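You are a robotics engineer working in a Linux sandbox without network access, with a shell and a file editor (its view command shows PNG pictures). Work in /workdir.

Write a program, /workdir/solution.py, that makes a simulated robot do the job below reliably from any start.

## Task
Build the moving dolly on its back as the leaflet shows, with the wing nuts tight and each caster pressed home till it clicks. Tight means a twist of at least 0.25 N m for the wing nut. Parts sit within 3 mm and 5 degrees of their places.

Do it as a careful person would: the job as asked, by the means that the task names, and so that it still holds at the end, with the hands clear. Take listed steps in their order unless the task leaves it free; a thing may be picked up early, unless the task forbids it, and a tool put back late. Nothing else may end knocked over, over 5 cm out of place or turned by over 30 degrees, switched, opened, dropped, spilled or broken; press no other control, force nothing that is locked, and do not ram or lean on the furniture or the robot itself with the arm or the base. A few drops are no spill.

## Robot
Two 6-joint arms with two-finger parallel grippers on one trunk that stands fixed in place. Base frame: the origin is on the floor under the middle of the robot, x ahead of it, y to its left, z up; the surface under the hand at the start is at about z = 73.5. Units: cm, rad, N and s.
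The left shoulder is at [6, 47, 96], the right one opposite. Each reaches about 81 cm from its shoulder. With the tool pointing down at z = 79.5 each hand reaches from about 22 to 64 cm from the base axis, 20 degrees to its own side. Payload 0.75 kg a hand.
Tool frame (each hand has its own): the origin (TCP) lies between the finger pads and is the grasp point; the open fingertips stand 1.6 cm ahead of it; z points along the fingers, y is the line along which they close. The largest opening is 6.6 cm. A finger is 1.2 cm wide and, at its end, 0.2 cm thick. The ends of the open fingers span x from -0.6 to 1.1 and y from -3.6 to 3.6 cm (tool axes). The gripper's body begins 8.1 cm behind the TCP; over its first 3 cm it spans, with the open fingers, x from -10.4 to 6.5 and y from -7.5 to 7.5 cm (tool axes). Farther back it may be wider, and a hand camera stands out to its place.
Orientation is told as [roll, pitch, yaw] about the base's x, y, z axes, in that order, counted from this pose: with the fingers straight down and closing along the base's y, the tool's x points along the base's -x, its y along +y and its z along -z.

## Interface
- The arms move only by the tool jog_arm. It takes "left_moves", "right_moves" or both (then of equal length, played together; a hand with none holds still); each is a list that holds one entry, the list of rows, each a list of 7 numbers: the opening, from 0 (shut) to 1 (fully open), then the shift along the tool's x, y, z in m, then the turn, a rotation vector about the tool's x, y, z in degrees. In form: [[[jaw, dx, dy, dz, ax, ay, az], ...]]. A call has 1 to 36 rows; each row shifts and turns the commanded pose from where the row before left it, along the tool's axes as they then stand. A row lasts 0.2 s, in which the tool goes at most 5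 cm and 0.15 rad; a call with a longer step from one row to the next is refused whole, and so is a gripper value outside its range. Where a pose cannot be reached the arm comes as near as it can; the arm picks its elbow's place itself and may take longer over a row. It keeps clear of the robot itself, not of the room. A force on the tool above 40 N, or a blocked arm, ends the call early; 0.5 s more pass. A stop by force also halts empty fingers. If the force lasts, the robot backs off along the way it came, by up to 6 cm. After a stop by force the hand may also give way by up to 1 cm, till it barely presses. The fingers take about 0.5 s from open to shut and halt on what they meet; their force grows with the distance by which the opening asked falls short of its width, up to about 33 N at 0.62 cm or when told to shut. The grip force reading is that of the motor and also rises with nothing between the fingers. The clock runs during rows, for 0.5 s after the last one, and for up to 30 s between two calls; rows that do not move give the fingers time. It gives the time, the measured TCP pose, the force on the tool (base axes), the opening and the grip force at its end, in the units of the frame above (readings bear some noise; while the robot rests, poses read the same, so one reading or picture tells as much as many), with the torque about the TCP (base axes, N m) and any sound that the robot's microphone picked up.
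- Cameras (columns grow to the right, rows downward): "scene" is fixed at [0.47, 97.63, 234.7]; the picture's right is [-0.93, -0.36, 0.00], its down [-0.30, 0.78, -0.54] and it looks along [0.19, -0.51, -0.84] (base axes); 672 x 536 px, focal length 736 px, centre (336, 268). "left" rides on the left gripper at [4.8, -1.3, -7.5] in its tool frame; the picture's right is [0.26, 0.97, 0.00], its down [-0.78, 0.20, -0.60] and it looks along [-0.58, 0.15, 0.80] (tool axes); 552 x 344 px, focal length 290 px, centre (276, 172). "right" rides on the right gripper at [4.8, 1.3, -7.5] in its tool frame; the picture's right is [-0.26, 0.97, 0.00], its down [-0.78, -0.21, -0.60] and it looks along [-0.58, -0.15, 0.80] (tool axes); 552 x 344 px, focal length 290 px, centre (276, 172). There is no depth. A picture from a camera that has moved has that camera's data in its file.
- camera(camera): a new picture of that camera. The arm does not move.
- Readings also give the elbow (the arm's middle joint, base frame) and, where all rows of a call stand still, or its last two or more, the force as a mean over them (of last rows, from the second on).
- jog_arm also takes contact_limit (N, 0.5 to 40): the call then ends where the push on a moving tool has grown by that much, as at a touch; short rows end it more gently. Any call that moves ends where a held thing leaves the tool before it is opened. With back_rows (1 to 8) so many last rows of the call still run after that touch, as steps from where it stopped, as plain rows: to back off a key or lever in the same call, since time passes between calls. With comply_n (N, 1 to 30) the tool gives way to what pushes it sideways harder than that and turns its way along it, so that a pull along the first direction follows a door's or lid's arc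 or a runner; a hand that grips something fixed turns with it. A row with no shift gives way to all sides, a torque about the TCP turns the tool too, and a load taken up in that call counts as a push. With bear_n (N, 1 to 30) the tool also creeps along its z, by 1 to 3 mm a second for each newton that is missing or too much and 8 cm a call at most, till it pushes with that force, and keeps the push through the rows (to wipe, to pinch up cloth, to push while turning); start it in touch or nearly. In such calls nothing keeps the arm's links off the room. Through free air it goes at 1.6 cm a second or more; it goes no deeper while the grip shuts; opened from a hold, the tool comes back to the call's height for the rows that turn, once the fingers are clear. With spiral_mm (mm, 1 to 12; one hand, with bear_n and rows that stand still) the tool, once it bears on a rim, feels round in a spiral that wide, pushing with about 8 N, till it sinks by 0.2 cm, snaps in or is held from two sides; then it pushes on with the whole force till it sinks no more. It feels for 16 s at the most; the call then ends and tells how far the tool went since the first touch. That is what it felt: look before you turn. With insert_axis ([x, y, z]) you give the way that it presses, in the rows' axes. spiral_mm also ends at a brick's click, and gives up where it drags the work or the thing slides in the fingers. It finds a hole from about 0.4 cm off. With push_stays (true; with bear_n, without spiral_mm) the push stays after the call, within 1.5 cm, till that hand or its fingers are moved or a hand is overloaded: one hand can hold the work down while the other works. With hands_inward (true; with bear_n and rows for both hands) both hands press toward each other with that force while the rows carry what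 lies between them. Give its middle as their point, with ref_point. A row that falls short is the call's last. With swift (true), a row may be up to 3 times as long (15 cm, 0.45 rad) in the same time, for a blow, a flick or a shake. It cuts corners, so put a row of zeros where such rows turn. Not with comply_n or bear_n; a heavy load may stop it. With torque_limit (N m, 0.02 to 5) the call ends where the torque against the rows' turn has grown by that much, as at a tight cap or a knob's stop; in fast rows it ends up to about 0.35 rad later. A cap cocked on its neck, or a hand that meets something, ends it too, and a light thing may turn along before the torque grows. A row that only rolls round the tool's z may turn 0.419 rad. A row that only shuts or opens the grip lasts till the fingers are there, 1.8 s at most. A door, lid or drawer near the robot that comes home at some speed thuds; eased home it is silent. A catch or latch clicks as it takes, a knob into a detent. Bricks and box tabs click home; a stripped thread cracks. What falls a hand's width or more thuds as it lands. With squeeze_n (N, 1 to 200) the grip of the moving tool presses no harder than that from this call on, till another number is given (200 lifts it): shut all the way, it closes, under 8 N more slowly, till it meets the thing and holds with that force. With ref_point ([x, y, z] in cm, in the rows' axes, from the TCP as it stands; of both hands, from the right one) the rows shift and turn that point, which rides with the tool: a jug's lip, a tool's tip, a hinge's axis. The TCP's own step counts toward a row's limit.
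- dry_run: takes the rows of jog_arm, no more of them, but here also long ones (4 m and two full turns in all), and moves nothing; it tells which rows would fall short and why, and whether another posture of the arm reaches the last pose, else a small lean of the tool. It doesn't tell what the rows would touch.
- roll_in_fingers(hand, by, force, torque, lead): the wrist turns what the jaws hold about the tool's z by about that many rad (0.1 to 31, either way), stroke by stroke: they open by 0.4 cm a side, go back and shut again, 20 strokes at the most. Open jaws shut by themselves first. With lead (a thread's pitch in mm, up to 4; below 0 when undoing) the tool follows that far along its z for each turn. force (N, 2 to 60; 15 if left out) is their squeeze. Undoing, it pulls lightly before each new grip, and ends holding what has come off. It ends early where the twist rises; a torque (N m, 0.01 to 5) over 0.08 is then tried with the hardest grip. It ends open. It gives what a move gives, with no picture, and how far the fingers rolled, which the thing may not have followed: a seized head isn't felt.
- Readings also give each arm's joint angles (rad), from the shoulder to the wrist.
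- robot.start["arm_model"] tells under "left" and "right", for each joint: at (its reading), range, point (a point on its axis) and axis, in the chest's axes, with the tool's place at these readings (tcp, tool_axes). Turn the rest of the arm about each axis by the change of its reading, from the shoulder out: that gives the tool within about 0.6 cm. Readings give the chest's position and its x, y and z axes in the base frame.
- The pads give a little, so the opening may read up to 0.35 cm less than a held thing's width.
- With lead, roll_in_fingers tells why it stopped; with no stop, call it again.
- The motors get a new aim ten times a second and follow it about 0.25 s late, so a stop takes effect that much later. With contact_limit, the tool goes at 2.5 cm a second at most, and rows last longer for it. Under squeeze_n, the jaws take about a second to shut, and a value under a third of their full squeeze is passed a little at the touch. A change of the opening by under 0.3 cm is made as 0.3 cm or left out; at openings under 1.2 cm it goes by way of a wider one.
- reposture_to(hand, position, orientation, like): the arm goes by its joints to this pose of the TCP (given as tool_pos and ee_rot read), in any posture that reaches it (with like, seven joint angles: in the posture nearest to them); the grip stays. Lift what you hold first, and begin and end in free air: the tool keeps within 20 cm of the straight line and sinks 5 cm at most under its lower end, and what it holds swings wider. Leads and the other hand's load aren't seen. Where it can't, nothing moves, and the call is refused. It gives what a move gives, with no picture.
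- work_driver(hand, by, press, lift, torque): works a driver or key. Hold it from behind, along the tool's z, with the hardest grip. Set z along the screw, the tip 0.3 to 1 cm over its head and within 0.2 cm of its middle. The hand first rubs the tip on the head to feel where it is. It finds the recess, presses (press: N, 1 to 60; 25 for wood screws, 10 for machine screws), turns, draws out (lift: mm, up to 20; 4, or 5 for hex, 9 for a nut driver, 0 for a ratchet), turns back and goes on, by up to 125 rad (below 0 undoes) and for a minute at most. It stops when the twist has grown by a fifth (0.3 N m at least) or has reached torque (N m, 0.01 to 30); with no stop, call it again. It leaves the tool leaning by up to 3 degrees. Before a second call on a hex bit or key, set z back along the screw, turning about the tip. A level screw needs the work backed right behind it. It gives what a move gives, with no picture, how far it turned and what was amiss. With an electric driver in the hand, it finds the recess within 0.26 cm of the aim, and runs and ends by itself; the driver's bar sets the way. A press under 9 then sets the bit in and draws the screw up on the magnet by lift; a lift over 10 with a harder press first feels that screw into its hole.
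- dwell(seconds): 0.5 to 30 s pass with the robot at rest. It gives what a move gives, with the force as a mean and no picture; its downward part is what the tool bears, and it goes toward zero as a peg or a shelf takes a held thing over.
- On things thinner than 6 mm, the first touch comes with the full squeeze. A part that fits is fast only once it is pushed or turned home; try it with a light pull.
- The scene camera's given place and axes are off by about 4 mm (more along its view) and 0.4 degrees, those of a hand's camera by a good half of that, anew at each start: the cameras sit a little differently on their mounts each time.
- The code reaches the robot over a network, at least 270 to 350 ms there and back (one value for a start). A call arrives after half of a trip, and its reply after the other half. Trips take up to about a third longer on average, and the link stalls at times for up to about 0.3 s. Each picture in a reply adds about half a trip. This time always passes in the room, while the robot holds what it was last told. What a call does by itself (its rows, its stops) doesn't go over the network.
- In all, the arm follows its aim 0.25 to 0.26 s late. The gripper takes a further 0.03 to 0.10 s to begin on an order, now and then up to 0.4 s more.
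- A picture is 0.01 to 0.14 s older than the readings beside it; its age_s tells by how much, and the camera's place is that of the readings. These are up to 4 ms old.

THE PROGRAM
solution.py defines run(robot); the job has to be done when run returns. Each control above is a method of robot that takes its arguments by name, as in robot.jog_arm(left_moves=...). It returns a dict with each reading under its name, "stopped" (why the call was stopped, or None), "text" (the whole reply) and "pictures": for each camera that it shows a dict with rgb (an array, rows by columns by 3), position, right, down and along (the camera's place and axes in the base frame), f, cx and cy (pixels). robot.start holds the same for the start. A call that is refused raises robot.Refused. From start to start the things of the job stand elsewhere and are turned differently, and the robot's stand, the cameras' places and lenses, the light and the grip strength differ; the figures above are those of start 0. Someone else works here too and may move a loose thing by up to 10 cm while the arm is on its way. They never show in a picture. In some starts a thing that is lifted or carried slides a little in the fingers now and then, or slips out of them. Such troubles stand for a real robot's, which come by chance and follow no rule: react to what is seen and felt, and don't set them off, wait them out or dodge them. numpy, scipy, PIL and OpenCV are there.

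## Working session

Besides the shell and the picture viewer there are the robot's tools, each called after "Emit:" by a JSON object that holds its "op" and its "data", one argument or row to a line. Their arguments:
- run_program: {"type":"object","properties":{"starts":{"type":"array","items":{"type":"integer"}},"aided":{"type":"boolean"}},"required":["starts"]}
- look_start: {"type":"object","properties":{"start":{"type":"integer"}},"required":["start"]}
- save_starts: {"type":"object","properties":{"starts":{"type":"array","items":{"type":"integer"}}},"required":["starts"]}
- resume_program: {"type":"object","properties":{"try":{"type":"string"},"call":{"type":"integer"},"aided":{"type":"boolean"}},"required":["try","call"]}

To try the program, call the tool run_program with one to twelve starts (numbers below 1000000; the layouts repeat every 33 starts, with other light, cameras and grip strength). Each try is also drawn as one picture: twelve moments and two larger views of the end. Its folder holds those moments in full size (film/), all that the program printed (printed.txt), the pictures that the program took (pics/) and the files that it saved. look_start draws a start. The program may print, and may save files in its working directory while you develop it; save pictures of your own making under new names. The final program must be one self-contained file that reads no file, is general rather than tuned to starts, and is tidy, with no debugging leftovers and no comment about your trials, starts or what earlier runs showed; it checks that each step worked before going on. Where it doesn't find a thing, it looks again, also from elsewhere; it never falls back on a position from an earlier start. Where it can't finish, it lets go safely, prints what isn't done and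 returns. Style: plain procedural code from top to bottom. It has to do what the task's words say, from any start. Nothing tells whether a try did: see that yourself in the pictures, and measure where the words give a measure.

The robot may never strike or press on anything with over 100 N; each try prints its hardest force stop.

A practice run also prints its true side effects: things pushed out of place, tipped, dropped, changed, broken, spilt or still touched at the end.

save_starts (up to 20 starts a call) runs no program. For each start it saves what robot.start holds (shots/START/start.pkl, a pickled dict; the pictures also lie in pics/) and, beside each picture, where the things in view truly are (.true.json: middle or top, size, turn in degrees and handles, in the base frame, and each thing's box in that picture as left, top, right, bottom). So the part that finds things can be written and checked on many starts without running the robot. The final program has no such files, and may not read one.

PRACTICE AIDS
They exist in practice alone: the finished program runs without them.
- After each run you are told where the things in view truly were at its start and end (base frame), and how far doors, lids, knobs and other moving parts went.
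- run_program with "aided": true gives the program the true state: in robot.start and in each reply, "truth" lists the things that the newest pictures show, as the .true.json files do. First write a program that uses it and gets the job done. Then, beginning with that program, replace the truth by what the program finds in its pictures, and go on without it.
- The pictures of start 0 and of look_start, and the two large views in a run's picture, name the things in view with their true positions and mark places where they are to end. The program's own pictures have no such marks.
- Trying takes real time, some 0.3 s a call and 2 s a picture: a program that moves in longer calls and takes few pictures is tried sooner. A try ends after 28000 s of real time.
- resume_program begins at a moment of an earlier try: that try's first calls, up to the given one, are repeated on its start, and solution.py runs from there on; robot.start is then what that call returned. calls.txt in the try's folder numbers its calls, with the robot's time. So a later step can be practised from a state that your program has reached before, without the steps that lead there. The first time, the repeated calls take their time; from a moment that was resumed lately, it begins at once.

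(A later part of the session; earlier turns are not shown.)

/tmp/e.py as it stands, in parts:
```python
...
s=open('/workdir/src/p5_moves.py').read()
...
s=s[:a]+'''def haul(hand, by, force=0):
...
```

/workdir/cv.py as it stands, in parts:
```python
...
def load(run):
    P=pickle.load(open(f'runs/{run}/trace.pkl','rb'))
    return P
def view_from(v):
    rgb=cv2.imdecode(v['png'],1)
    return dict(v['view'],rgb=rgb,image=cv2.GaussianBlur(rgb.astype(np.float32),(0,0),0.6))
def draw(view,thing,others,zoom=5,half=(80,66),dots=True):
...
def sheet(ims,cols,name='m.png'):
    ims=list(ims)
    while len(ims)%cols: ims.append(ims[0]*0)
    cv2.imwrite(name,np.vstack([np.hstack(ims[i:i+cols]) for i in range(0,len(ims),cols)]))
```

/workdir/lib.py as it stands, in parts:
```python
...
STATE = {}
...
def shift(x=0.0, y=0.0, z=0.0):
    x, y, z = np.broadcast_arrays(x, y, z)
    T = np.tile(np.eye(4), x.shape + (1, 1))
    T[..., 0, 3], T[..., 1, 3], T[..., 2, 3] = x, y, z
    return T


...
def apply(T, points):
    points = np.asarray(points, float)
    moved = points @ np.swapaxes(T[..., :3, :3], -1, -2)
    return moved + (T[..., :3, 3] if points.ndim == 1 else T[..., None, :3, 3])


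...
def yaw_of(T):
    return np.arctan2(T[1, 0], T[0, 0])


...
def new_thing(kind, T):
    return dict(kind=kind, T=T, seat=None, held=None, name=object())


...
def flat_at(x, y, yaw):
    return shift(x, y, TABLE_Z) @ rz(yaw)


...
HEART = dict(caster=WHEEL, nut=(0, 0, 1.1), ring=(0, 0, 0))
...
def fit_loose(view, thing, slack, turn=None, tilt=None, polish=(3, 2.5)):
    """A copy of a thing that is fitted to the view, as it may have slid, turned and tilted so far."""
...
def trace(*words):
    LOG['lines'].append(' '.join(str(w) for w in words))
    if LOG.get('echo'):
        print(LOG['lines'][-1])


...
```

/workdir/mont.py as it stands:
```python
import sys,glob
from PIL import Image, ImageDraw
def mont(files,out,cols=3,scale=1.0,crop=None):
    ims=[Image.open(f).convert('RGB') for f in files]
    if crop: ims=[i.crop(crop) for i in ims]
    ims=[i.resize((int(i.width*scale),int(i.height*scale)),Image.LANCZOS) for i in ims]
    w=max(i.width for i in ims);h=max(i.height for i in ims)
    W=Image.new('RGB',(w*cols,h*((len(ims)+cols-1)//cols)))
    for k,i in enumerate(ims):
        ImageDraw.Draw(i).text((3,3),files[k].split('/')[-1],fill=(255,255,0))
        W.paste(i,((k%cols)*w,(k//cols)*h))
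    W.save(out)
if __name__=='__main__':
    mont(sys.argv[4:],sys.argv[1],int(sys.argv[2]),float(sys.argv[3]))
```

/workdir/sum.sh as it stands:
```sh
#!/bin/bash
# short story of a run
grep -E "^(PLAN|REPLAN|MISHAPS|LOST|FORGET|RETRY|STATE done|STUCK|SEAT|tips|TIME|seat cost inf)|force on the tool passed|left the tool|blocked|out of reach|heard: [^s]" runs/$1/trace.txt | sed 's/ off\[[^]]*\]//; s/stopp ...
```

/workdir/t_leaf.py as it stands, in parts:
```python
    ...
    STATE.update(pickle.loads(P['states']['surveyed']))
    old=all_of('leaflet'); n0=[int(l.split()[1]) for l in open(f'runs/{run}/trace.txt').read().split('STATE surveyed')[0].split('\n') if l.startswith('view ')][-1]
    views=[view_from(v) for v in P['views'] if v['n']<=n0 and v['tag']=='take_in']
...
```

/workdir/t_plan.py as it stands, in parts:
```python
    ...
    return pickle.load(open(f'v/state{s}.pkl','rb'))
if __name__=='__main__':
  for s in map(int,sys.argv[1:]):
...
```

```bash
cd /workdir && cat src/p7_plans.py; ./sum.sh 033_start64 | cut -c1-130 | sed -n 1,70p
```

```text
# ---------------------------------------------------------------- choosing hands, grasps and places to hand over

PINCH = (0.3, 0, 1.14)
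TO_PINCH = shift(*np.negative(PINCH))
STEPS = ('spine', 'rail', 'nut', 'ring', 'caster')
ROLLS = (0, 0.13, -0.13, 0.25, -0.25)
BACK_OFF = 4.5
SET_DOWN_COST = 5.0
ALIKE = dict(spine=HALF_TURNS, rail=HALF_TURNS, nut=HALF_TURNS, ring=ALL_ROUND, caster=np.eye(4)[None])
ALIKE_IN_SEAT = dict(ALIKE, nut=ALL_ROUND, caster=ALL_ROUND)
# How far over its seat a part is let go: the fingers that hold a rail have to stay over the spine.
LET_GO = dict(spine=0, rail=0.65, nut=0, ring=0, caster=0)


def depth_in(kind, points):
    return np.max([-(points @ s['planes'][:, :3].T + s['planes'][:, 3]).max(axis=-1) for s in SHAPES[kind]], axis=0)


def grasps_of(kind):
    """The ways to hold a part: the tool's pose on it, the width held, the opening to come with, and a cost."""
    tilts = np.radians([0, 10, -10, 20, -20, 32, -32, 44, -44])
    steep = np.radians([0, 20, -20, 42, -42, 52, -52, 70, -70, 86, -86, 106, -106, 126, -126])
    if kind == 'spine':
        ways = [(shift(x, 0, z) @ ry(t), 3.0, 0.1 * x * x + z) for x in (0, 2, -2, 4, -4) for z in (0.1, 0.35) for t in tilts]
        ways += [(shift(0, 0.5) @ rx(-PI / 2) @ ry(t) @ flip, 1.6, 0) for t in tilts for flip in HALF_TURNS]
    elif kind == 'rail':
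        ways = [(shift(0, y, z) @ rz(PI / 2) @ ry(t), 4.58, cost)
                for y, z, cost in ((0, 1.7, 0), (0, 2.45, 1.5), (3, 1.7, 2), (-3, 1.7, 2)) for t in tilts]
        ways += [(shift(0, y, 1.1 if y else 2.1) @ ry(PI) @ rz(PI / 2) @ ry(t), 4.58, abs(y) / 2) for y in (0, 3, -3) for t in tilts[:5]]
        ways += [(shift(1.1, y, 1.4 if y else 2.23) @ ry(PI / 2) @ rz(PI / 2) @ ry(t) @ flip, 2.8 if y else 1.14, abs(y) / 2)
                 for y in (0, 3, -3) for t in tilts[:5] for flip in HALF_TURNS]
    elif kind == 'nut':
        ways = [(rz(turn) @ shift(-0.25, 0, 0.98) @ ry(t), 1.64, 2 * abs(turn)) for turn in (0, 0.35, -0.35) for t in tilts]
        ways += [(shift(z=1.6) @ rz(PI / 2) @ ry(t), 4.22, 1.5) for t in tilts]
        ways += [(shift(z=1.35) @ rz(PI / 2) @ ry(t) @ shift(z=0.3), 4.22, 1.5) for t in steep[7:]]
    elif kind == 'ring':
        ways = [(shift(z=0.15) @ ry(t), 5.6, 0) for t in tilts] + [(ry(t), 5.6, 1) for t in steep[7:11]]
    else:
        ways = [(shift(*WHEEL) @ ry(round_wheel) @ rx(t) @ rz(flip * PI / 2) @ shift(z=-0.35), 5.0, abs(round_wheel))
                for round_wheel in np.radians([0, 17, -17, 34, 50, -30]) for flip in (1, -1) for t in steep]
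        ways += [(shift(*WHEEL) @ ry(t) @ shift(z=1.55) @ flip, 1.94, 2.5) for t in steep for flip in HALF_TURNS]
        ways += [(shift(z=z) @ rz(side * PI / 2 + turn) @ ry(PI / 2 + t) @ shift(z=-0.2) @ flip, width, cost)
                 for z, width, cost in ((0.45, 3.8, 3), (-1.2, 1.07, 4.5)) for side in (1, -1) for turn in (0, 0.35, -0.35, 0.65, -0.65)
                 for t in (0, 0.35, -0.35, 0.7) for flip in HALF_TURNS]
    grasps = [(T @ DOWN @ TO_PINCH, width, min(width + spare, FULL_OPEN), cost + extra)
              for T, width, cost in ways for spare, extra in ((1.4, 0), (0.75, 1.2))]
    grasps = [g for g in grasps if depth_in(kind, hand_points(g[0], g[2])).max() < -0.1 and
              depth_in(kind, hand_points(g[0], g[1] + 0.2)).max() < 0.03]
    return dict(zip(('T', 'width', 'opening', 'cost'), map(np.array, zip(*grasps))))


GRASPS = {kind: grasps_of(kind) for kind in STEPS}


def strain(q):
    """The cost of coming near the ends of the joints' ranges."""
    margin = np.minimum(q - JOINT_LOW, JOINT_HIGH - q)
    return 2.5 * np.exp(-margin.clip(0) / [0.1, 0.08, 0.12, 0.2, 0.2, 0.15]).sum(axis=-1)


def pose_costs(room, hand, tools, openings, least=0.1):
    """What it costs to work at these tool poses; infinite where one is out of reach or has no room."""
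    shape, tools = tools.shape[:-2], tools.reshape(-1, 4, 4)
    openings, costs = np.broadcast_to(openings, shape).ravel(), np.full(len(tools), np.inf)
    some = np.flatnonzero(tools[:, 2, 2] < -0.55)
    q, back, up = (joints_for(hand, T) for T in (tools[some], tools[some] @ shift(z=-BACK_OFF), shift(z=BACK_OFF) @ tools[some]))
    ok = in_range(q) & in_range(back) & in_range(up + [0, 0, 0.08, 0, 0, 0])
    some, q, back = some[ok], q[ok], back[ok]
    for part in np.array_split(np.arange(len(some)), len(some) // 2000 + 1):
        gap = hand_gap(room, hand, q[part], openings[some[part]])
        part, gap = part[gap > least], gap[gap > least]
        for k in (0.3, 0.65, 1):
            gap = np.minimum(gap, hand_gap(room, hand, q[part] + k * (back[part] - q[part]), openings[some[part]]))
        lean = PI - lean_of(tools[some[part]])
        costs[some[part]] = np.where(gap > least, 5 * np.exp((0.1 - gap) / 0.3) + strain(q[part]) + 2 * lean ** 2, np.inf)
    return costs.reshape(shape)


def rolled(roll):
    """The hand leant to one finger's side."""
    return inv(TO_PINCH) @ rx(roll) @ TO_PINCH


def kept_roll(kind, roll):
    """What is left of that lean in the grip: a part turns to suit the pads as they shut, but a round wheel need not."""
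    return roll if kind == 'caster' else 0.0


def grasp_costs(room, kind, poses, roll=0.0):
    """Costs by hand, pose and grasp."""
    grasps = GRASPS[kind]
    tools = poses[..., None, :, :] @ grasps['T'] @ rolled(roll)
    return np.array([pose_costs(room, hand, tools, grasps['opening']) for hand in SIDE]) + grasps['cost']


def seat_at(kind, seat):
    """Where a seat is now. Rings and casters go by their rail, which has some play on the deck."""
    T = STATE['deck']['T'] @ seat
    if kind in ('ring', 'caster'):
        rail = min((t for t in assembly() if t['kind'] == 'rail'), key=lambda t: apart(t['T'], T))
        T = rail['T'] @ inv(rail['seat']) @ seat
    return T


def seat_costs(room, kind, seat, roll=0.0):
    """Costs by hand and grasp. The pose counts more than at a pick, as the arm has to press there."""
    poses = shift(z=LET_GO[kind]) @ seat_at(kind, seat) @ ALIKE_IN_SEAT[kind]
    costs = 2.5 * grasp_costs(room, kind, poses, roll).min(axis=1) - 1.5 * GRASPS[kind]['cost']
    if kind == 'nut':
        costs[:, lean_of(GRASPS[kind]['T'] @ DOWN) > 0.05] = np.inf
    return costs


def spare_places(room, kind, rests=None, crowded=()):
    """Poses on the deck or the table where a part can lie free; given crowded things, well away from them and the deck."""
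    deck, rests = STATE['deck']['T'], np.array(RESTS[kind][:2]) if rests is None else rests
    spots = [apply(deck, (x, y, 0)) for x in (-11, -7.5, -4, 0, 4, 7.5, 11) for y in (-8.4, -7, -5, 5, 7, 8.4)]
    spots = np.array(spots + [(x, y, 0) for x in np.arange(24, 58, 5.5) for y in np.arange(-56, 50, 6.0)])
    turns = rz(yaw_of(deck) + np.arange(12 if lean_of(rests[0]) > 0.1 else 1 if kind == 'ring' else 6) * PI / 6)
    for thing in crowded:
        spots = spots[(np.hypot(*(spots - thing['T'][:3, 3])[:, :2].T) > 11) & (abs(apply(inv(deck), spots)[:, :2]) > (27, 19)).any(axis=1)]
    spots[:, 2] = room['tops'][cells_of(spots)]
    spots = spots[(spots[:, 2] < TABLE_Z + 0.05) | (abs(spots[:, 2] - deck[2, 3] - DECK_TOP) < 0.2)]
    poses = (shift(*spots.T)[:, None, None] @ turns[:, None] @ rests).reshape(-1, 4, 4)
    top, points = np.repeat(spots[:, 2], len(turns) * len(rests))[:, None], apply(poses, CLOUDS[kind])
    under = np.linalg.norm(CLOUDS[kind][:, :2], axis=1) < 7.5
    steady = (abs(room['tops'][cells_of(points[:, under])] - top) < 0.12).all(axis=1) & (points[..., 1].min(axis=1) > -59)
    points[..., 2] = top + 0.6
    gaps = gap_at(room, points).min(axis=1)
    poses, gaps = poses[steady & (gaps > 0.7)], gaps[steady & (gaps > 0.7)]
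    some = np.argsort(abs(poses[:, 1, 3] + 8) + RANDOM.uniform(0, 45, len(poses)))[:360]
    return poses[some], 3 * np.exp((0.7 - gaps[some]) / 0.4)


def place_costs(room, kind, places):
    """Costs by hand, place and grasp."""
    return grasp_costs(room, kind, places[:, None] @ ALIKE[kind]).min(axis=2)


def by_places(room, kind, straight, rests=None):
    """Spare places, and for each hand, place and grasp the cost of setting a part down there and going on to its goal."""
    places, tightness = spare_places(room, kind, rests)
    at_place, onward = place_costs(room, kind, places), straight
    for _ in range(2):
        from_place = (at_place + onward[:, None]).min(axis=(0, 2), initial=np.inf)
        costs = at_place + (from_place + tightness + SET_DOWN_COST)[:, None]
        onward = np.minimum(straight, costs.min(axis=1, initial=np.inf))
    return places, costs


def pick_costs(things, whim, gone=()):
    """Costs by roll, thing, hand, like pose and grasp, with the gone things out of the way; whim varies them after a failure."""
    kind, rooms = things[0]['kind'], [room_for(t, *gone) for t in things]
    costs = np.array([[grasp_costs(room, kind, t['T'] @ ALIKE[kind], roll) + 10 * abs(roll) + 50 * roll ** 2
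                       for t, room in zip(things, rooms)] for roll in ROLLS])
    return costs + whim * RANDOM.random(costs.shape)


def cheapest(things, picks, places, via, straight=np.inf):
    """The cheapest move, if there is one: a pick, then straight to the seat or to one of the places."""
    kind, costs = things[0]['kind'], np.array([picks + straight, picks + via.min(axis=1, initial=np.inf)[:, None]])
    if np.isinf(costs.min()):
        return None
    by_place, r, t, h, alike, g = np.unravel_index(costs.argmin(), costs.shape)
    return dict(thing=things[t], hand=list(SIDE)[h], grasp=ALIKE[kind][alike] @ GRASPS[kind]['T'][g], roll=ROLLS[r],
                cost=costs.min(),  # DEV
                width=GRASPS[kind]['width'][g], opening=GRASPS[kind]['opening'][g],
                place=places[via[h, :, g].argmin()] if by_place else None)


def best_move(things, seat, whim):
    """The cheapest way to begin bringing one of the things to the seat."""
    kind, room, picks = things[0]['kind'], room_for(*things) if len(things) == 1 else room_for(), pick_costs(things, whim)
    by_roll = np.array([seat_costs(room, kind, seat, kept_roll(kind, roll)) for roll in ROLLS])
    straight, places, via = by_roll[:, None, :, None], [], by_roll[0][:, None][:, :0]
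    if (picks + straight).min() > picks.min() + SET_DOWN_COST + 1.5:
        places, via = by_places(room, kind, by_roll[0])
    return cheapest(things, picks, places, via, straight)


def righting_move(things, whim):
    """A way to begin righting a fallen part: in the end it is let go so little tilted that it topples upright."""
    things = [t for t in things if t['kind'] in FALLEN and lean_of(t['T']) > 0.5][:1]
    if not things:
        return None
    kind, room = things[0]['kind'], room_for(*things)
    tilted, tightness = spare_places(room, kind, rolled_over(kind, 22, 32, 42))
    release = place_costs(room, kind, tilted) + (tightness + 6 * lean_of(tilted))[:, None]
    places, via = by_places(room, kind, release.min(axis=1, initial=np.inf), FALLEN[kind][:2])
    return cheapest(things, pick_costs(things, whim), np.vstack([tilted, places]), np.hstack([release, via]))


def gap_between(a, b):
    return cKDTree(apply(a['T'], CLOUDS[a['kind']])[:, :2]).query(apply(b['T'], CLOUDS[b['kind']])[:, :2])[0].min()


def clearing_move(things, whim):
    """A way to take a part that keeps the fingers from one of the things to a free place on the table."""
    for thing in things:
        near = sorted((t for t in without(loose(), thing) if t['kind'] in STEPS), key=lambda t: gap_between(t, thing))
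        near = [t for t in near if gap_between(t, thing) < 4]
        for other in near if pick_costs([thing], 0, near).min() < pick_costs([thing], 0).min() - 2 else []:
            room = room_for(other)
            places, tightness = spare_places(room, other['kind'], crowded=things)
            move = cheapest([other], pick_costs([other], whim), places, place_costs(room, other['kind'], places) + tightness[:, None])
            if move:
                return move
    return None


def seats_of(kind):
    """A kind's seats on the deck, the right end and the far side first."""
    top = DECK_TOP + RAIL_TOP
    corners = [(x, y) for x in (1, -1) for y in (1, -1)]
    return dict(spine=[shift(z=DECK_TOP + 0.8)], rail=[shift(x * STUD_X, 0, DECK_TOP) for x in (1, -1)],
                nut=[shift(x * STUD_X, y * STUD_Y, top) for x, y in corners],
                ring=[shift(x * STUD_X, y * BOSS_Y, top + 0.7) for x, y in corners],
                caster=[shift(x * STUD_X, y * BOSS_Y, DECK_TOP + BOSS_TOP + COLLAR) for x, y in corners])[kind]
PLAN spine [26.86 3.33 74.31] left cost 1.3 width 3.0 lean 0 own 0
done1 call 110
PLAN rail [53.56 46.9 73.4 ] left cost 8.7 width 4.6 lean 10 own 0 (array([35. , -2. , 75.32]), np.float64(0.0))
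PLAN rail [35.17 -2.27 75.39] right cost 3.2 width 4.6 lean 0 own 0
RETRY
done2 call 169
PLAN rail [37.88 30.88 73.55] left cost 1.5 width 4.6 lean 0 own 0
done3 call 192
PLAN nut [ 56.36 -47.46 73.5 ] right cost 0.6 width 1.6 lean 0 own 0
FORGET nut [ 56.36 -47.46 73.51]
MISHAPS 1
PLAN nut [ 34.75 -20.22 73.51] right cost 0.8 width 1.6 lean 0 own 0
 r472 [47.59 -11.48 80.69] w1.48/33 F[5 4 1] Mz-0.09 [0.3 1.1] the force on the tool passed its limit at 40 N 
done4 call 290
PLAN nut [ 56.73 -47.55 73.51] right cost 0.5 width 1.6 lean 0 own 0
MISHAPS 1
PLAN nut [ 56.86 -47.54 73.51] right cost 0.8 width 1.6 lean 0 own 0
FORGET nut [ 56.86 -47.54 73.51]
MISHAPS 2
PLAN nut [ 56.75 -47.61 73.51] right cost 0.9 width 1.6 lean 0 own 0
FORGET nut [ 56.75 -47.61 73.51]
MISHAPS 3
PLAN nut [ 56.67 -47.57 73.52] right cost 1.0 width 1.6 lean 0 own 0
FORGET nut [ 56.67 -47.57 73.51]
MISHAPS 4
PLAN nut [ 57.23 -26.29 73.51] right cost 1.2 width 1.6 lean 0 own 0
FORGET ring [ 70.77 -37.9 74.2 ]
done5 call 409
PLAN nut [ 56.73 -47.7 73.51] right cost 6.2 width 1.6 lean 0 own 0 (array([35.65, -1.22, 75.18]), np.float64(0.0))
MISHAPS 1
PLAN nut [ 56.59 -47.5 73.51] right cost 6.5 width 1.6 lean 0 own 0 (array([35.65, -1.22, 75.18]), np.float64(0.0))
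MISHAPS 2
PLAN nut [ 56.5 -47.67 73.52] right cost 6.8 width 1.6 lean 0 own 0 (array([35.65, -1.22, 75.18]), np.float64(0.0))
MISHAPS 3
PLAN nut [ 56.65 -47.71 73.51] right cost 6.6 width 1.6 lean 0 own 0 (array([35.65, -1.22, 75.18]), np.float64(0.0))
FORGET nut [ 56.65 -47.71 73.51]
MISHAPS 4
PLAN nut [ 56.5 -47.65 73.51] right cost 6.3 width 1.6 lean 0 own 0 (array([35.65, -1.22, 75.18]), np.float64(0.0))
MISHAPS 5
PLAN nut [ 56.73 -47.54 73.51] right cost 8.1 width 1.6 lean 10 own 0 (array([35.9 , 2.27, 75.18]), np.float64(0.0))
LOST nut
MISHAPS 6
PLAN nut [ 56.42 -47.59 73.51] right cost 7.0 width 1.6 lean 10 own 0 (array([35.9 , 2.27, 75.18]), np.float64(0.0))
MISHAPS 6
PLAN nut [36.1 2.57 75.18] left cost 1.0 width 1.6 lean 0 own 0
done6 call 567
PLAN nut [ 23.01 -23.82 73.54] right cost 9.7 width 4.2 lean 20 own 0 (array([35.95, 2.07, 75.16]), np.float64(0.0))
PLAN nut [35.98 2.17 75.18] left cost 0.7 width 1.6 lean 0 own 0
done7 call 671
PLAN ring [ 33.81 -28.49 74.14] right cost 1.4 width 5.6 lean 10 own 0
done8 call 700
PLAN ring [ 24.37 -31.45 74.2 ] right cost 1.2 width 5.6 lean 10 own 0
done9 call 726
PLAN ring [ 65.1 -28.21 74.19] right cost 7.9 width 5.6 lean 20 own 0 (array([35.77, 2.09, 75.9 ]), np.float64(0.0))
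FORGET ring [ 65.1 -28.21 74.2 ]
MISHAPS 1
PLAN ring [ 70.85 -37.31 74.2 ] right cost 9.8 width 5.6 lean 20 own 0 (array([35.77, 2.09, 75.9 ]), np.float64(0.0))
FORGET ring [ 70.85 -37.31 74.2 ]
MISHAPS 2
STUCK ring [ 65.58 -27.7 73.92]
tips right 3.727781862215553 11.999999999999966
MISHAPS 3
STUCK ring [ 62.4 -28.78 73.85]
tips right 2.6102609819997724 11.999999999999966
MISHAPS 4
PLAN ring [ 57.04 -28.99 73.87] right cost 12.1 width 5.6 lean 1 own 1 (array([35.54, -1.4 , 75.9 ]), np.float64(0.0))
MISHAPS 4
PLAN ring [35.56 -1.46 76.02] left cost 0.8 width 5.6 lean 0 own 0
done10 call 814
STUCK ring [ 71.16 -37.55 73.75]
```

```bash
cd /workdir && grep -n -E "^(PLAN nut|view [0-9]+ (refit|take_in|grip)|FORGET|refit nut|MISHAPS|LOST|moved)" runs/033_start64/trace.txt | awk -F: '$1>0' | sed -n 30,125p | cut -c1-150
```

```text
224:refit nut [ 56.36 -47.46  73.5 ] by 0.19 share 0.69 match 0.62 seen 34 doubt 0.14 lean 0
225:view 40 take_in 
237:refit nut [ 34.87 -20.32  73.52] by 0.16 share 0.56 match 0.42 seen 31 doubt 0.25 lean 0
238:refit nut [ 23.01 -23.82  73.54] by 0.39 share 0.47 match 0.58 seen 24 doubt 0.26 lean 0
239:view 41 take_in 
240:view 42 refit spine 1.00/112
241:moved [ 0.   -0.    0.01  0.   -0.   -0.  ]
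243:view 43 refit spine 1.00/111
244:moved [ 0.03  0.03  0.02  0.    0.   -0.  ]
255:view 44 grip spine 1.00/78
260:view 45 grip spine 0.96/78
265:view 47 grip spine 0.97/78
286:view 49 grip spine 1.00/76
306:view 53 take_in 
307:view 54 refit rail 0.89/140
308:moved [ 0.    0.01  0.   -0.   -0.    0.  ]
310:view 55 refit rail 0.89/144
311:moved [-0.03  0.04 -0.02  0.   -0.   -0.  ]
318:view 56 grip rail 0.87/142
322:view 57 grip rail 0.78/163
329:view 58 refit rail 0.78/140
330:moved [-0.    0.02  0.07  0.   -0.    0.01]
338:view 59 take_in 
339:view 60 refit rail 0.92/159
340:moved [ 0.    0.02  0.02  0.   -0.    0.  ]
342:view 61 refit rail 0.89/158
343:moved [-0.01  0.01 -0.01  0.    0.    0.  ]
350:view 62 grip rail 0.84/158
355:view 63 grip rail 0.85/139
360:view 65 grip rail 0.86/139
385:view 67 grip rail 0.86/135
396:view 69 grip rail 0.83/140
401:view 71 grip rail 0.86/140
420:view 73 grip rail 0.87/133
442:view 77 take_in 
443:view 78 refit rail 0.92/143
444:moved [-0.   -0.02  0.    0.    0.   -0.  ]
446:view 79 refit rail 0.91/140
447:moved [ 0.02  0.01  0.   -0.    0.    0.  ]
454:view 80 grip rail 0.99/85
459:view 81 grip rail 0.93/77
464:view 83 grip rail 0.94/82
477:view 85 grip rail 0.98/84
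493:PLAN nut [ 56.36 -47.46  73.5 ] right cost 0.6 width 1.6 roll 0.00 lean 0 own 0 None
498:refit nut [ 56.25 -47.44  73.5 ] by 0.11 share 1.00 match 0.31 seen 63 doubt 0.06 lean 0
499:FORGET nut [ 56.36 -47.46  73.51]
501:view 89 take_in 
505:MISHAPS 1
511:view 90 take_in 
513:PLAN nut [ 34.75 -20.22  73.51] right cost 0.8 width 1.6 roll 0.00 lean 0 own 0 None
516:refit nut [ 34.79 -19.9   73.49] by 0.32 share 1.00 match 0.83 seen 62 doubt 0.05 lean 0
518:view 91 take_in 
519:view 92 refit nut 0.84/62
520:moved [-0.01  0.   -0.02  0.    0.    0.  ]
522:view 93 refit nut 0.81/62
523:moved [-0.02 -0.02 -0.03  0.   -0.    0.  ]
534:view 94 grip nut 0.75/51
539:view 95 grip nut 0.85/73
544:view 97 grip nut 0.84/73
669:PLAN nut [ 56.73 -47.55  73.51] right cost 0.5 width 1.6 roll 0.00 lean 0 own 0 None
672:refit nut [ 56.75 -47.46  73.5 ] by 0.09 share 1.00 match 0.55 seen 64 doubt 0.05 lean 0
673:view 109 take_in 
674:view 110 refit nut 0.56/64
675:moved [-0.   -0.   -0.01 -0.    0.    0.  ]
677:view 111 refit nut 0.52/62
678:moved [-0.01 -0.02 -0.01 -0.   -0.   -0.01]
679:MISHAPS 1
683:view 112 take_in 
689:refit nut [ 57.31 -26.15  73.49] by 0.55 share 1.00 match 0.70 seen 60 doubt 0.10 lean 0
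691:view 113 take_in 
700:refit nut [ 57.42 -26.06  73.51] by 0.15 share 1.00 match 0.84 seen 60 doubt 0.12 lean 0
703:view 114 take_in 
705:PLAN nut [ 56.86 -47.54  73.51] right cost 0.8 width 1.6 roll 0.00 lean 0 own 0 None
708:refit nut [ 56.72 -47.47  73.5 ] by 0.15 share 1.00 match 0.54 seen 64 doubt 0.05 lean 0
709:FORGET nut [ 56.86 -47.54  73.51]
710:view 115 take_in 
713:MISHAPS 2
718:view 116 take_in 
720:PLAN nut [ 56.75 -47.61  73.51] right cost 0.9 width 1.6 roll 0.00 lean 0 own 0 None
723:refit nut [ 56.73 -47.45  73.5 ] by 0.16 share 1.00 match 0.53 seen 64 doubt 0.05 lean 0
724:FORGET nut [ 56.75 -47.61  73.51]
725:view 117 take_in 
728:MISHAPS 3
731:view 118 take_in 
737:refit nut [ 57.34 -26.09  73.51] by 0.09 share 1.00 match 0.79 seen 60 doubt 0.09 lean 0
739:view 119 take_in 
741:PLAN nut [ 56.67 -47.57  73.52] right cost 1.0 width 1.6 roll 0.00 lean 0 own 0 None
744:refit nut [ 56.71 -47.44  73.5 ] by 0.13 share 1.00 match 0.53 seen 63 doubt 0.05 lean 0
745:FORGET nut [ 56.67 -47.57  73.51]
746:view 120 take_in 
749:MISHAPS 4
753:refit nut [ 57.22 -26.17  73.5 ] by 0.14 share 0.59 match 0.75 seen 38 doubt 0.11 lean 0
755:view 121 take_in 
761:view 122 take_in 
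769:refit nut [ 57.23 -26.29  73.51] by 0.12 share 0.62 match 0.73 seen 36 doubt 0.11 lean 0
770:view 123 take_in 
```

```bash
cd /workdir && python3 mont.py m.png 2 0.8 runs/033_start64/f089.jpg runs/033_start64/f110.jpg runs/033_start64/f111.jpg runs/033_start64/f093.jpg
```

```text
(no output)
```

View /workdir/m.png

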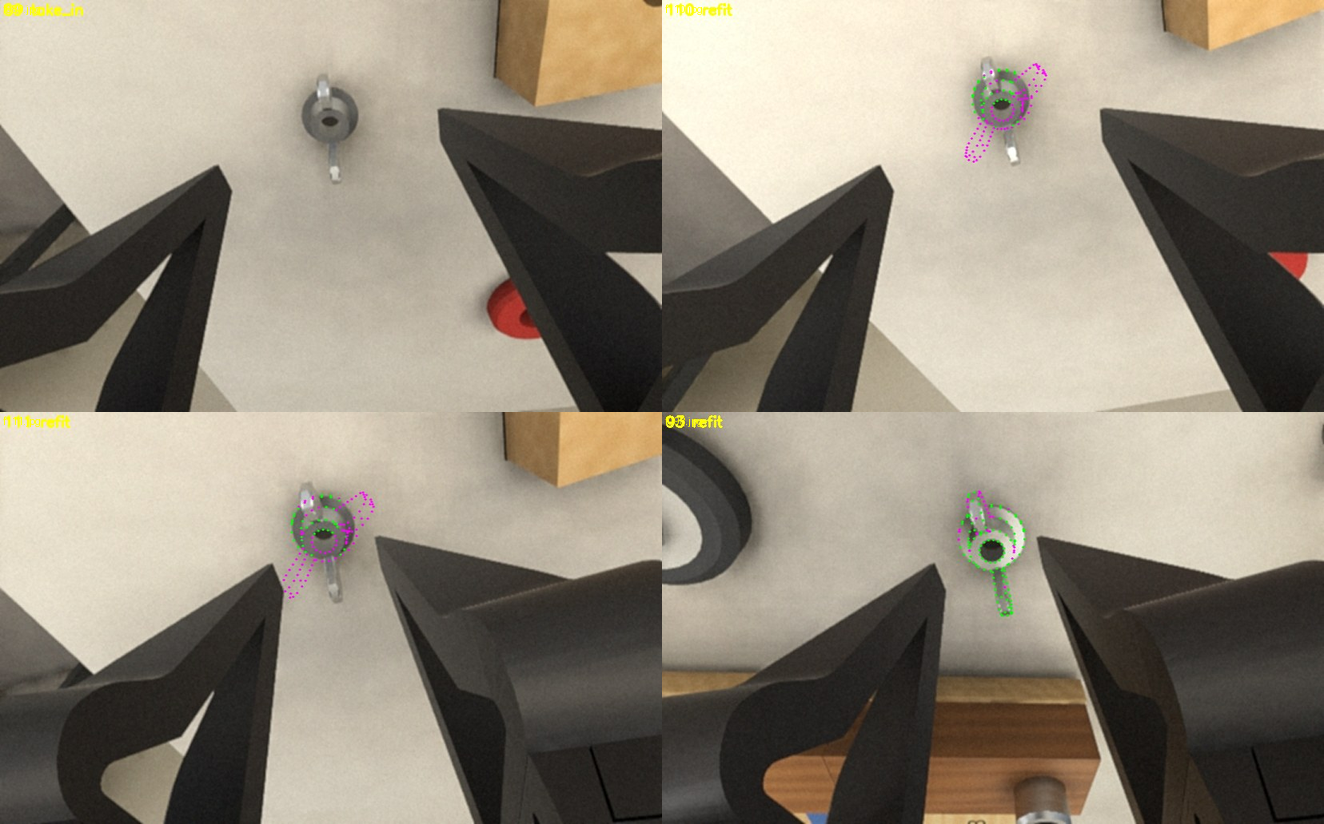

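```bash
cd /workdir && cat cv.py; sed -n 493,506p runs/033_start64/trace.txt | cut -c1-170; sed -n 660,680p runs/033_start64/trace.txt | cut -c1-170
```

```text
"""Helpers: recorded views of casters."""
import pickle,sys,cv2,numpy as np
import lib
from lib import *
LOG['nosave']=True
def load(run):
    P=pickle.load(open(f'runs/{run}/trace.pkl','rb'))
    return P
def view_from(v):
    rgb=cv2.imdecode(v['png'],1)
    return dict(v['view'],rgb=rgb,image=cv2.GaussianBlur(rgb.astype(np.float32),(0,0),0.6))
def draw(view,thing,others,zoom=5,half=(80,66),dots=True):
    c=project(view,apply(thing['T'],(0.7,0,2.0)))
    x0,y0=int(c[0]-half[0]),int(c[1]-half[1])
    im=cv2.copyMakeBorder(view['rgb'],300,300,300,300,cv2.BORDER_CONSTANT)[y0+300:y0+300+2*half[1],x0+300:x0+300+2*half[0]]
    im=(255*(im/255.)**0.65).astype(np.uint8)
    im=cv2.resize(im,None,fx=zoom,fy=zoom,interpolation=cv2.INTER_CUBIC)
    e=edges(view,[thing],others,3)
    if e and dots:
        for p in e['pixels']:
            cv2.circle(im,tuple(np.round(((p-[x0,y0]+.5)*zoom-.5)*16).astype(int)),24,(0,255,0),-1,cv2.LINE_AA,4)
    return im[...,::-1]
def sheet(ims,cols,name='m.png'):
    ims=list(ims)
    while len(ims)%cols: ims.append(ims[0]*0)
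    cv2.imwrite(name,np.vstack([np.hstack(ims[i:i+cols]) for i in range(0,len(ims),cols)]))
PLAN nut [ 56.36 -47.46  73.5 ] right cost 0.6 width 1.6 roll 0.00 lean 0 own 0 None
travel left 100.0 2.0 29
   l428 [27.29 51.91 100.25] off[0.39 -0.05 0.25] w6.55/0 F[4 1 1] Mz-0.02 [-0.8 1.1] 
travel right 99.8 2.0 14
   r432 [56.29 -47.45 79.69] off[-0.01 -0.03 0.00] w6.55/0 F[-9 -0 2] Mz0.01 [1.0 -1.1] 
refit nut [ 56.25 -47.44  73.5 ] by 0.11 share 1.00 match 0.31 seen 63 doubt 0.06 lean 0
FORGET nut [ 56.36 -47.46  73.51]
refit ring [ 70.31 -37.72  74.17] by 0.70 share 0.45 match 0.77 seen 19 doubt 0.27 lean 0
view 89 take_in 
rejected caster [ 64.86 -60.88  75.51] score 0.53 match 0.49 seen 30 doubt 0.54 lean 94
tumbled
rejected nut [ 56.71 -47.49  73.5 ] score 1.18 match 0.50 seen 64 doubt 0.06 lean 0
MISHAPS 1
travel right 89.4 2.0 5
   r633 [47.54 -11.29 85.41] off[-0.13 -0.12 -0.65] w5.76/0 F[1 1 -4] Mz-0.05 [-0.7 -1.0] 
travel right 88.5 2.0 3
   r634 [45.97 -13.39 88.53] off[0.04 0.09 0.00] w6.59/0 F[10 7 -1] Mz-0.02 [-0.9 1.1] 
view 107 assembly deck 0.88/59 rail 0.95/100 spine 0.70/23 rail 0.93/158
deck moved [-0.085, 0.286, -0.16, -0.002, -0.001, -0.003]
inspect [0.093, -0.03, -0.018, -0.001, 0.003, 0.004] 0.80/106 astray 0.10
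inspect [0.117, -0.072, 0.033, -0.01, 0.012, 0.002] 0.85/106 astray 0.16
view 108 inspect nut 0.85/106
STATE done4 call 290
PLAN nut [ 56.73 -47.55  73.51] right cost 0.5 width 1.6 roll 0.00 lean 0 own 0 None
travel right 87.8 0.36 13
   r640 [56.85 -47.92 80.36] off[0.08 -0.12 0.23] w6.59/0 F[-4 0 2] Mz-0.02 [1.0 0.3] 
refit nut [ 56.75 -47.46  73.5 ] by 0.09 share 1.00 match 0.55 seen 64 doubt 0.05 lean 0
view 109 take_in 
view 110 refit nut 0.56/64
moved [-0.   -0.   -0.01 -0.    0.    0.  ]
   r642 [56.83 -47.35 78.35] off[0.03 0.01 0.14] w3.06/0 F[2 -1 3] Mz0.05 [1.1 1.2] 
view 111 refit nut 0.52/62
moved [-0.01 -0.02 -0.01 -0.   -0.   -0.01]
MISHAPS 1
travel right 90.2 0.67 6
```

```bash
cd /workdir && cat > t_nut.py <<'E'
from cv import *
P=load('033_start64')
V={v['n']:v for v in P['views']}
ims=[]
for n in (89,109,111,115):
    v=V[n]; view=view_from(v)
    STATE['things']=[t for t in v['things'] if not (t['kind']=='nut' and np.hypot(*(t['T'][:2,3]-[56.7,-47.5]))<2)]
    res=[]
    for k in range(12):
        t=fit_loose(view,new_thing('nut',flat_at(56.75,-47.48,np.radians(-5+15*k))),0.3)
        res.append(t)
    print(n,' '.join('%d:%.2f'%(np.degrees(yaw_of(t['T']))%180,t['match']) for t in res))
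    ims+= [draw(view,res[0],[],6,(45,45),False),draw(view,res[0],[],6,(45,45))]
sheet(ims[:4]+ims[4:6],2) if 0 else sheet(ims[:6],3)
E
python3 t_nut.py
```

```text
89 174:0.49 178:0.45 25:0.34 40:0.35 53:0.35 69:0.32 83:0.32 98:0.33 115:0.31 131:0.33 144:0.36 162:0.38
109 176:0.56 178:0.49 25:0.34 38:0.33 55:0.32 70:0.32 85:0.31 100:0.29 115:0.29 128:0.31 146:0.33 172:0.47
111 175:0.52 2:0.44 25:0.32 41:0.32 55:0.32 69:0.29 84:0.31 100:0.30 113:0.30 126:0.28 146:0.31 171:0.47
115 175:0.55 2:0.43 24:0.34 41:0.34 55:0.30 68:0.32 83:0.29 100:0.31 116:0.29 129:0.32 144:0.33 171:0.41
```

View /workdir/m.png

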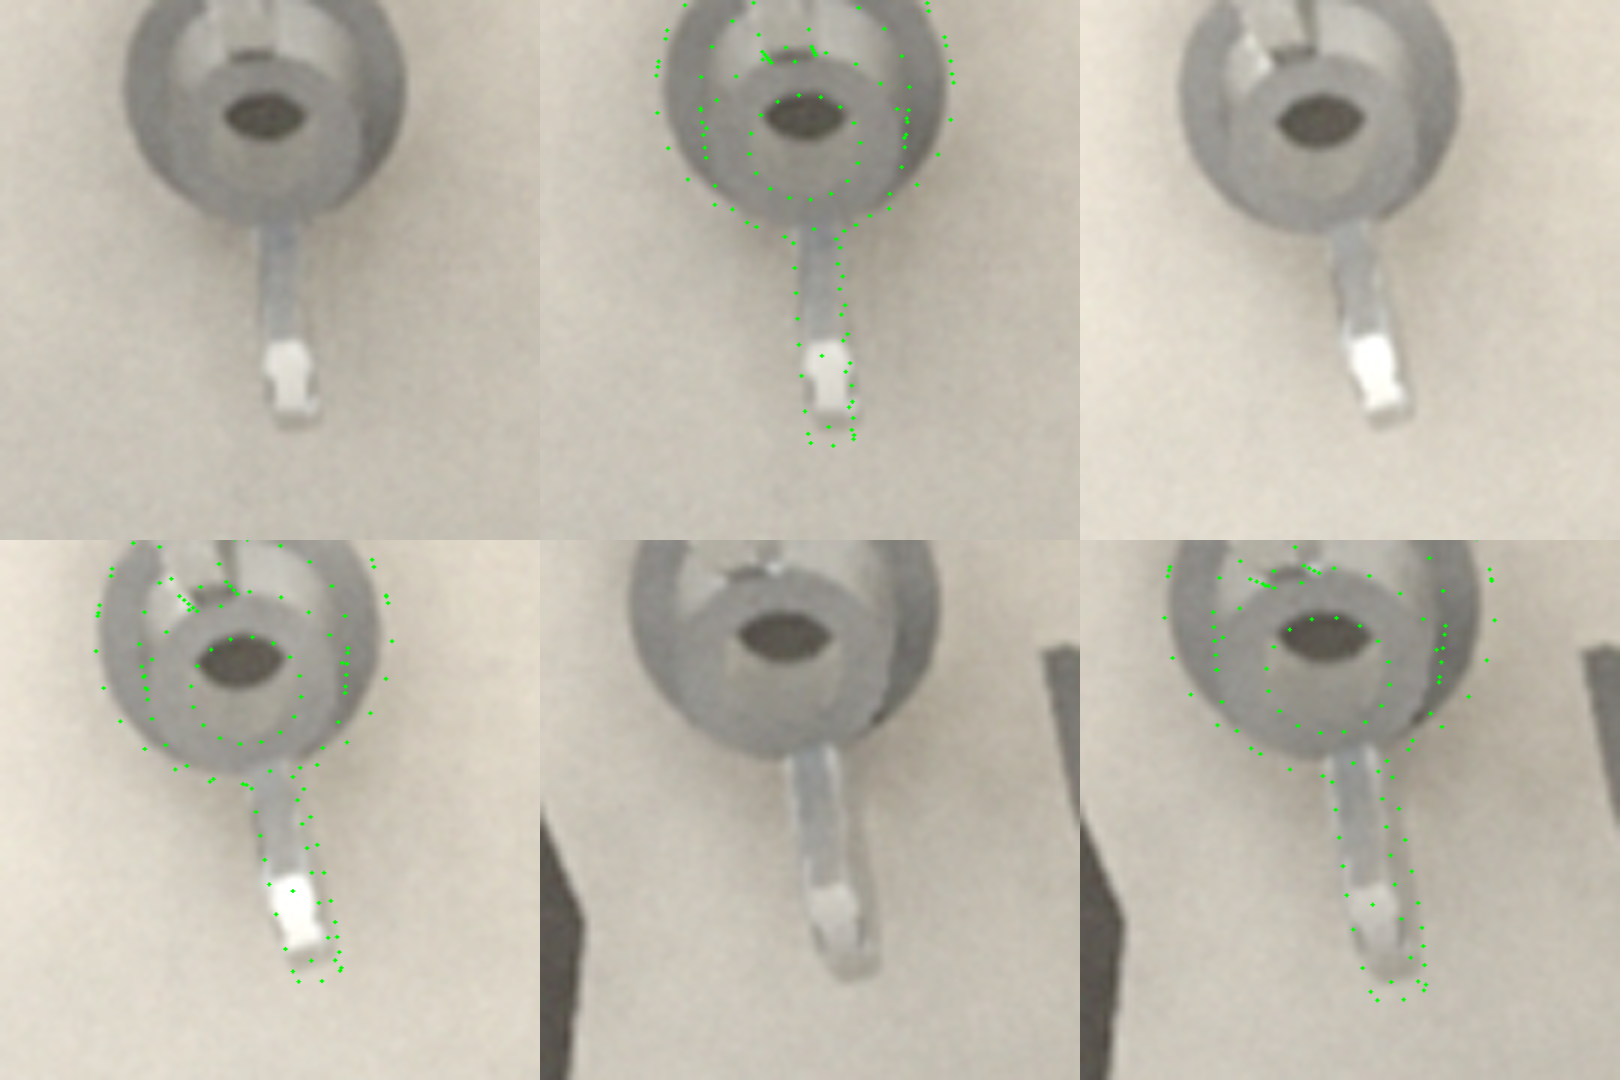

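```bash
cd /workdir && cat > t_nut.py <<'E'
from cv import *
P=load('033_start64')
V={v['n']:v for v in P['views']}
ims=[]
for n in (89,109,111,115,93):
    v=V[n]; view=view_from(v)
    c=[56.75,-47.48] if n!=93 else [34.79,-19.9]
    STATE['things']=[t for t in v['things'] if not (t['kind']=='nut' and np.hypot(*(t['T'][:2,3]-c))<2)]
    res=[]
    eye=view['T'][:3,3]
    for dz in (0.3,0,-0.3,-0.6,-0.9,-1.2):
        T=flat_at(*c,np.radians(-5 if n!=93 else 102))
        ray=T[:3,3]+[0,0,1]-eye
        T=shift(*ray*dz/ray[2])@T
        t=fit_loose(view,new_thing('nut',T),0.3)
        res.append(t)
    print(n,' '.join('z%.2f:%.2f'%(t['T'][2,3],t['match']) for t in res))
E
python3 t_nut.py; grep -E "^errors" runs/033_start64/trace.txt | sed -n '8p;16p' | cut -c1-200; grep -E "^mount" runs/033_start64/trace.txt
```

```text
89 z73.79:0.40 z73.49:0.53 z73.18:0.63 z72.89:0.66 z72.61:0.65 z72.31:0.61
109 z73.79:0.50 z73.49:0.55 z73.19:0.64 z72.89:0.66 z72.61:0.67 z72.31:0.63
111 z73.80:0.40 z73.49:0.53 z73.18:0.65 z72.89:0.69 z72.62:0.66 z72.30:0.57
115 z73.79:0.48 z73.49:0.55 z73.19:0.63 z72.89:0.65 z72.61:0.65 z72.31:0.59
93 z73.78:0.57 z73.47:0.80 z73.20:0.79 z72.90:0.77 z72.62:0.68 z72.31:0.58
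errors [-0.    0.01  0.   -0.12 -0.02  0.01  0.    0.    0.08  0.04 -0.   -0.02  0.01  0.    0.  ]
errors [ 0.01 -0.    0.01 -0.05  0.02  0.02  0.17 -0.2   0.01  0.04 -0.   -0.04 -0.    0.   -0.  ]
mount left [np.float64(0.96), np.float64(0.98)]
mount right [np.float64(0.98), np.float64(0.92)]
```

```bash
cd /workdir && nproc && cat > t_z.py <<'E'
from cv import *
import glob,re,os
from multiprocessing import Pool
DZ=(0.7,0.35,0,-0.35,-0.7,-1.05)
def one(run):
    P=load(run); out=[]
    lines=open(f'runs/{run}/trace.txt').read().split('\n')
    idx={int(l.split()[1]):i for i,l in enumerate(lines) if l.startswith('view ')}
    vs=P['views']
    for a,b in zip(vs,vs[1:]):
        if a['tag']=='refit' and b['tag']=='grip' and a['used'][0]['kind'] in ('nut','ring','caster'):
            t=a['used'][0]; view=view_from(a)
            STATE['things']=a['things']
            eye=view['T'][:3,3]; ray=apply(t['T'],HEART[t['kind']])-eye
            m=[fit_loose(view,dict(t,T=shift(*ray*dz/ray[2])@t['T']),0.2)['match'] for dz in DZ]
            slid=lines[idx[b['n']]+1]
            six=eval(slid[slid.index('['):])
            out.append((run,a['n'],t['kind'],t['T'][:3,3].round(2).tolist(),np.round(m,2).tolist(),six[2]))
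    return out
if __name__=='__main__':
    runs=[os.path.basename(r) for r in sorted(glob.glob('runs/03[123]_start*')) if os.path.exists(r+'/trace.pkl')]
    with Pool(4) as p: R=sum(p.map(one,runs),[])
    pickle.dump(R,open('z.pkl','wb'))
    print(len(R))
E
time python3 t_z.py && python3 - <<'E'
import pickle,numpy as np
R=pickle.load(open('/workdir/z.pkl','rb'))
DZ=np.array((0.7,0.35,0,-0.35,-0.7,-1.05))
for kind in ('nut','ring','caster'):
    r=[x for x in R if x[2]==kind]
    m=np.array([x[4] for x in r]); s=np.array([x[5] for x in r])
    best=DZ[m.argmax(1)]
    print(kind,len(r),'mean match by dz',m.mean(0).round(2),'slid z mean %.2f sd %.2f'%(s.mean(),s.std()))
    for d in DZ:
        k=best==d
        if k.any(): print('   best',d,k.sum(),'slid %.2f +- %.2f'%(s[k].mean(),s[k].std()),'gain %.2f'%(m[k].max(1)-m[k,2]).mean(), 'm0 %.2f'%m[k,2].mean())
    print('   low:',[(x[0][-6:],x[1],x[4],x[5]) for x in r if x[4][2]<0.66][:8])
E
```

```text
2
457
nut 161 mean match by dz [0.48 0.72 0.83 0.74 0.64 0.53] slid z mean 0.01 sd 0.08
   best 0.35 1 slid -0.03 +- 0.00 gain 0.01 m0 0.81
   best 0.0 151 slid 0.00 +- 0.05 gain 0.00 m0 0.83
   best -0.35 8 slid 0.10 +- 0.13 gain 0.05 m0 0.82
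   best -0.7 1 slid 0.54 +- 0.00 gain 0.24 m0 0.59
   low: [('tart44', 144, [0.41, 0.61, 0.63, 0.48, 0.46, 0.48], 0.03), ('tart46', 133, [0.31, 0.46, 0.61, 0.54, 0.46, 0.35], -0.02), ('tart64', 172, [0.32, 0.39, 0.59, 0.81, 0.83, 0.66], 0.54)]
ring 145 mean match by dz [0.27 0.54 0.95 0.54 0.29 0.28] slid z mean 0.11 sd 0.06
   best 0.0 145 slid 0.11 +- 0.06 gain 0.00 m0 0.95
   low: []
caster 151 mean match by dz [0.54 0.7  0.89 0.66 0.45 0.33] slid z mean 0.02 sd 0.04
   best 0.7 7 slid 0.03 +- 0.02 gain 0.01 m0 0.93
   best 0.35 26 slid 0.00 +- 0.03 gain 0.01 m0 0.91
   best 0.0 101 slid 0.02 +- 0.04 gain 0.00 m0 0.88
   best -0.35 16 slid 0.01 +- 0.03 gain 0.01 m0 0.87
   best -0.7 1 slid -0.01 +- 0.00 gain 0.03 m0 0.89
   low: []
real	1m16.844s
user	2m29.093s
sys	0m1.584s
```

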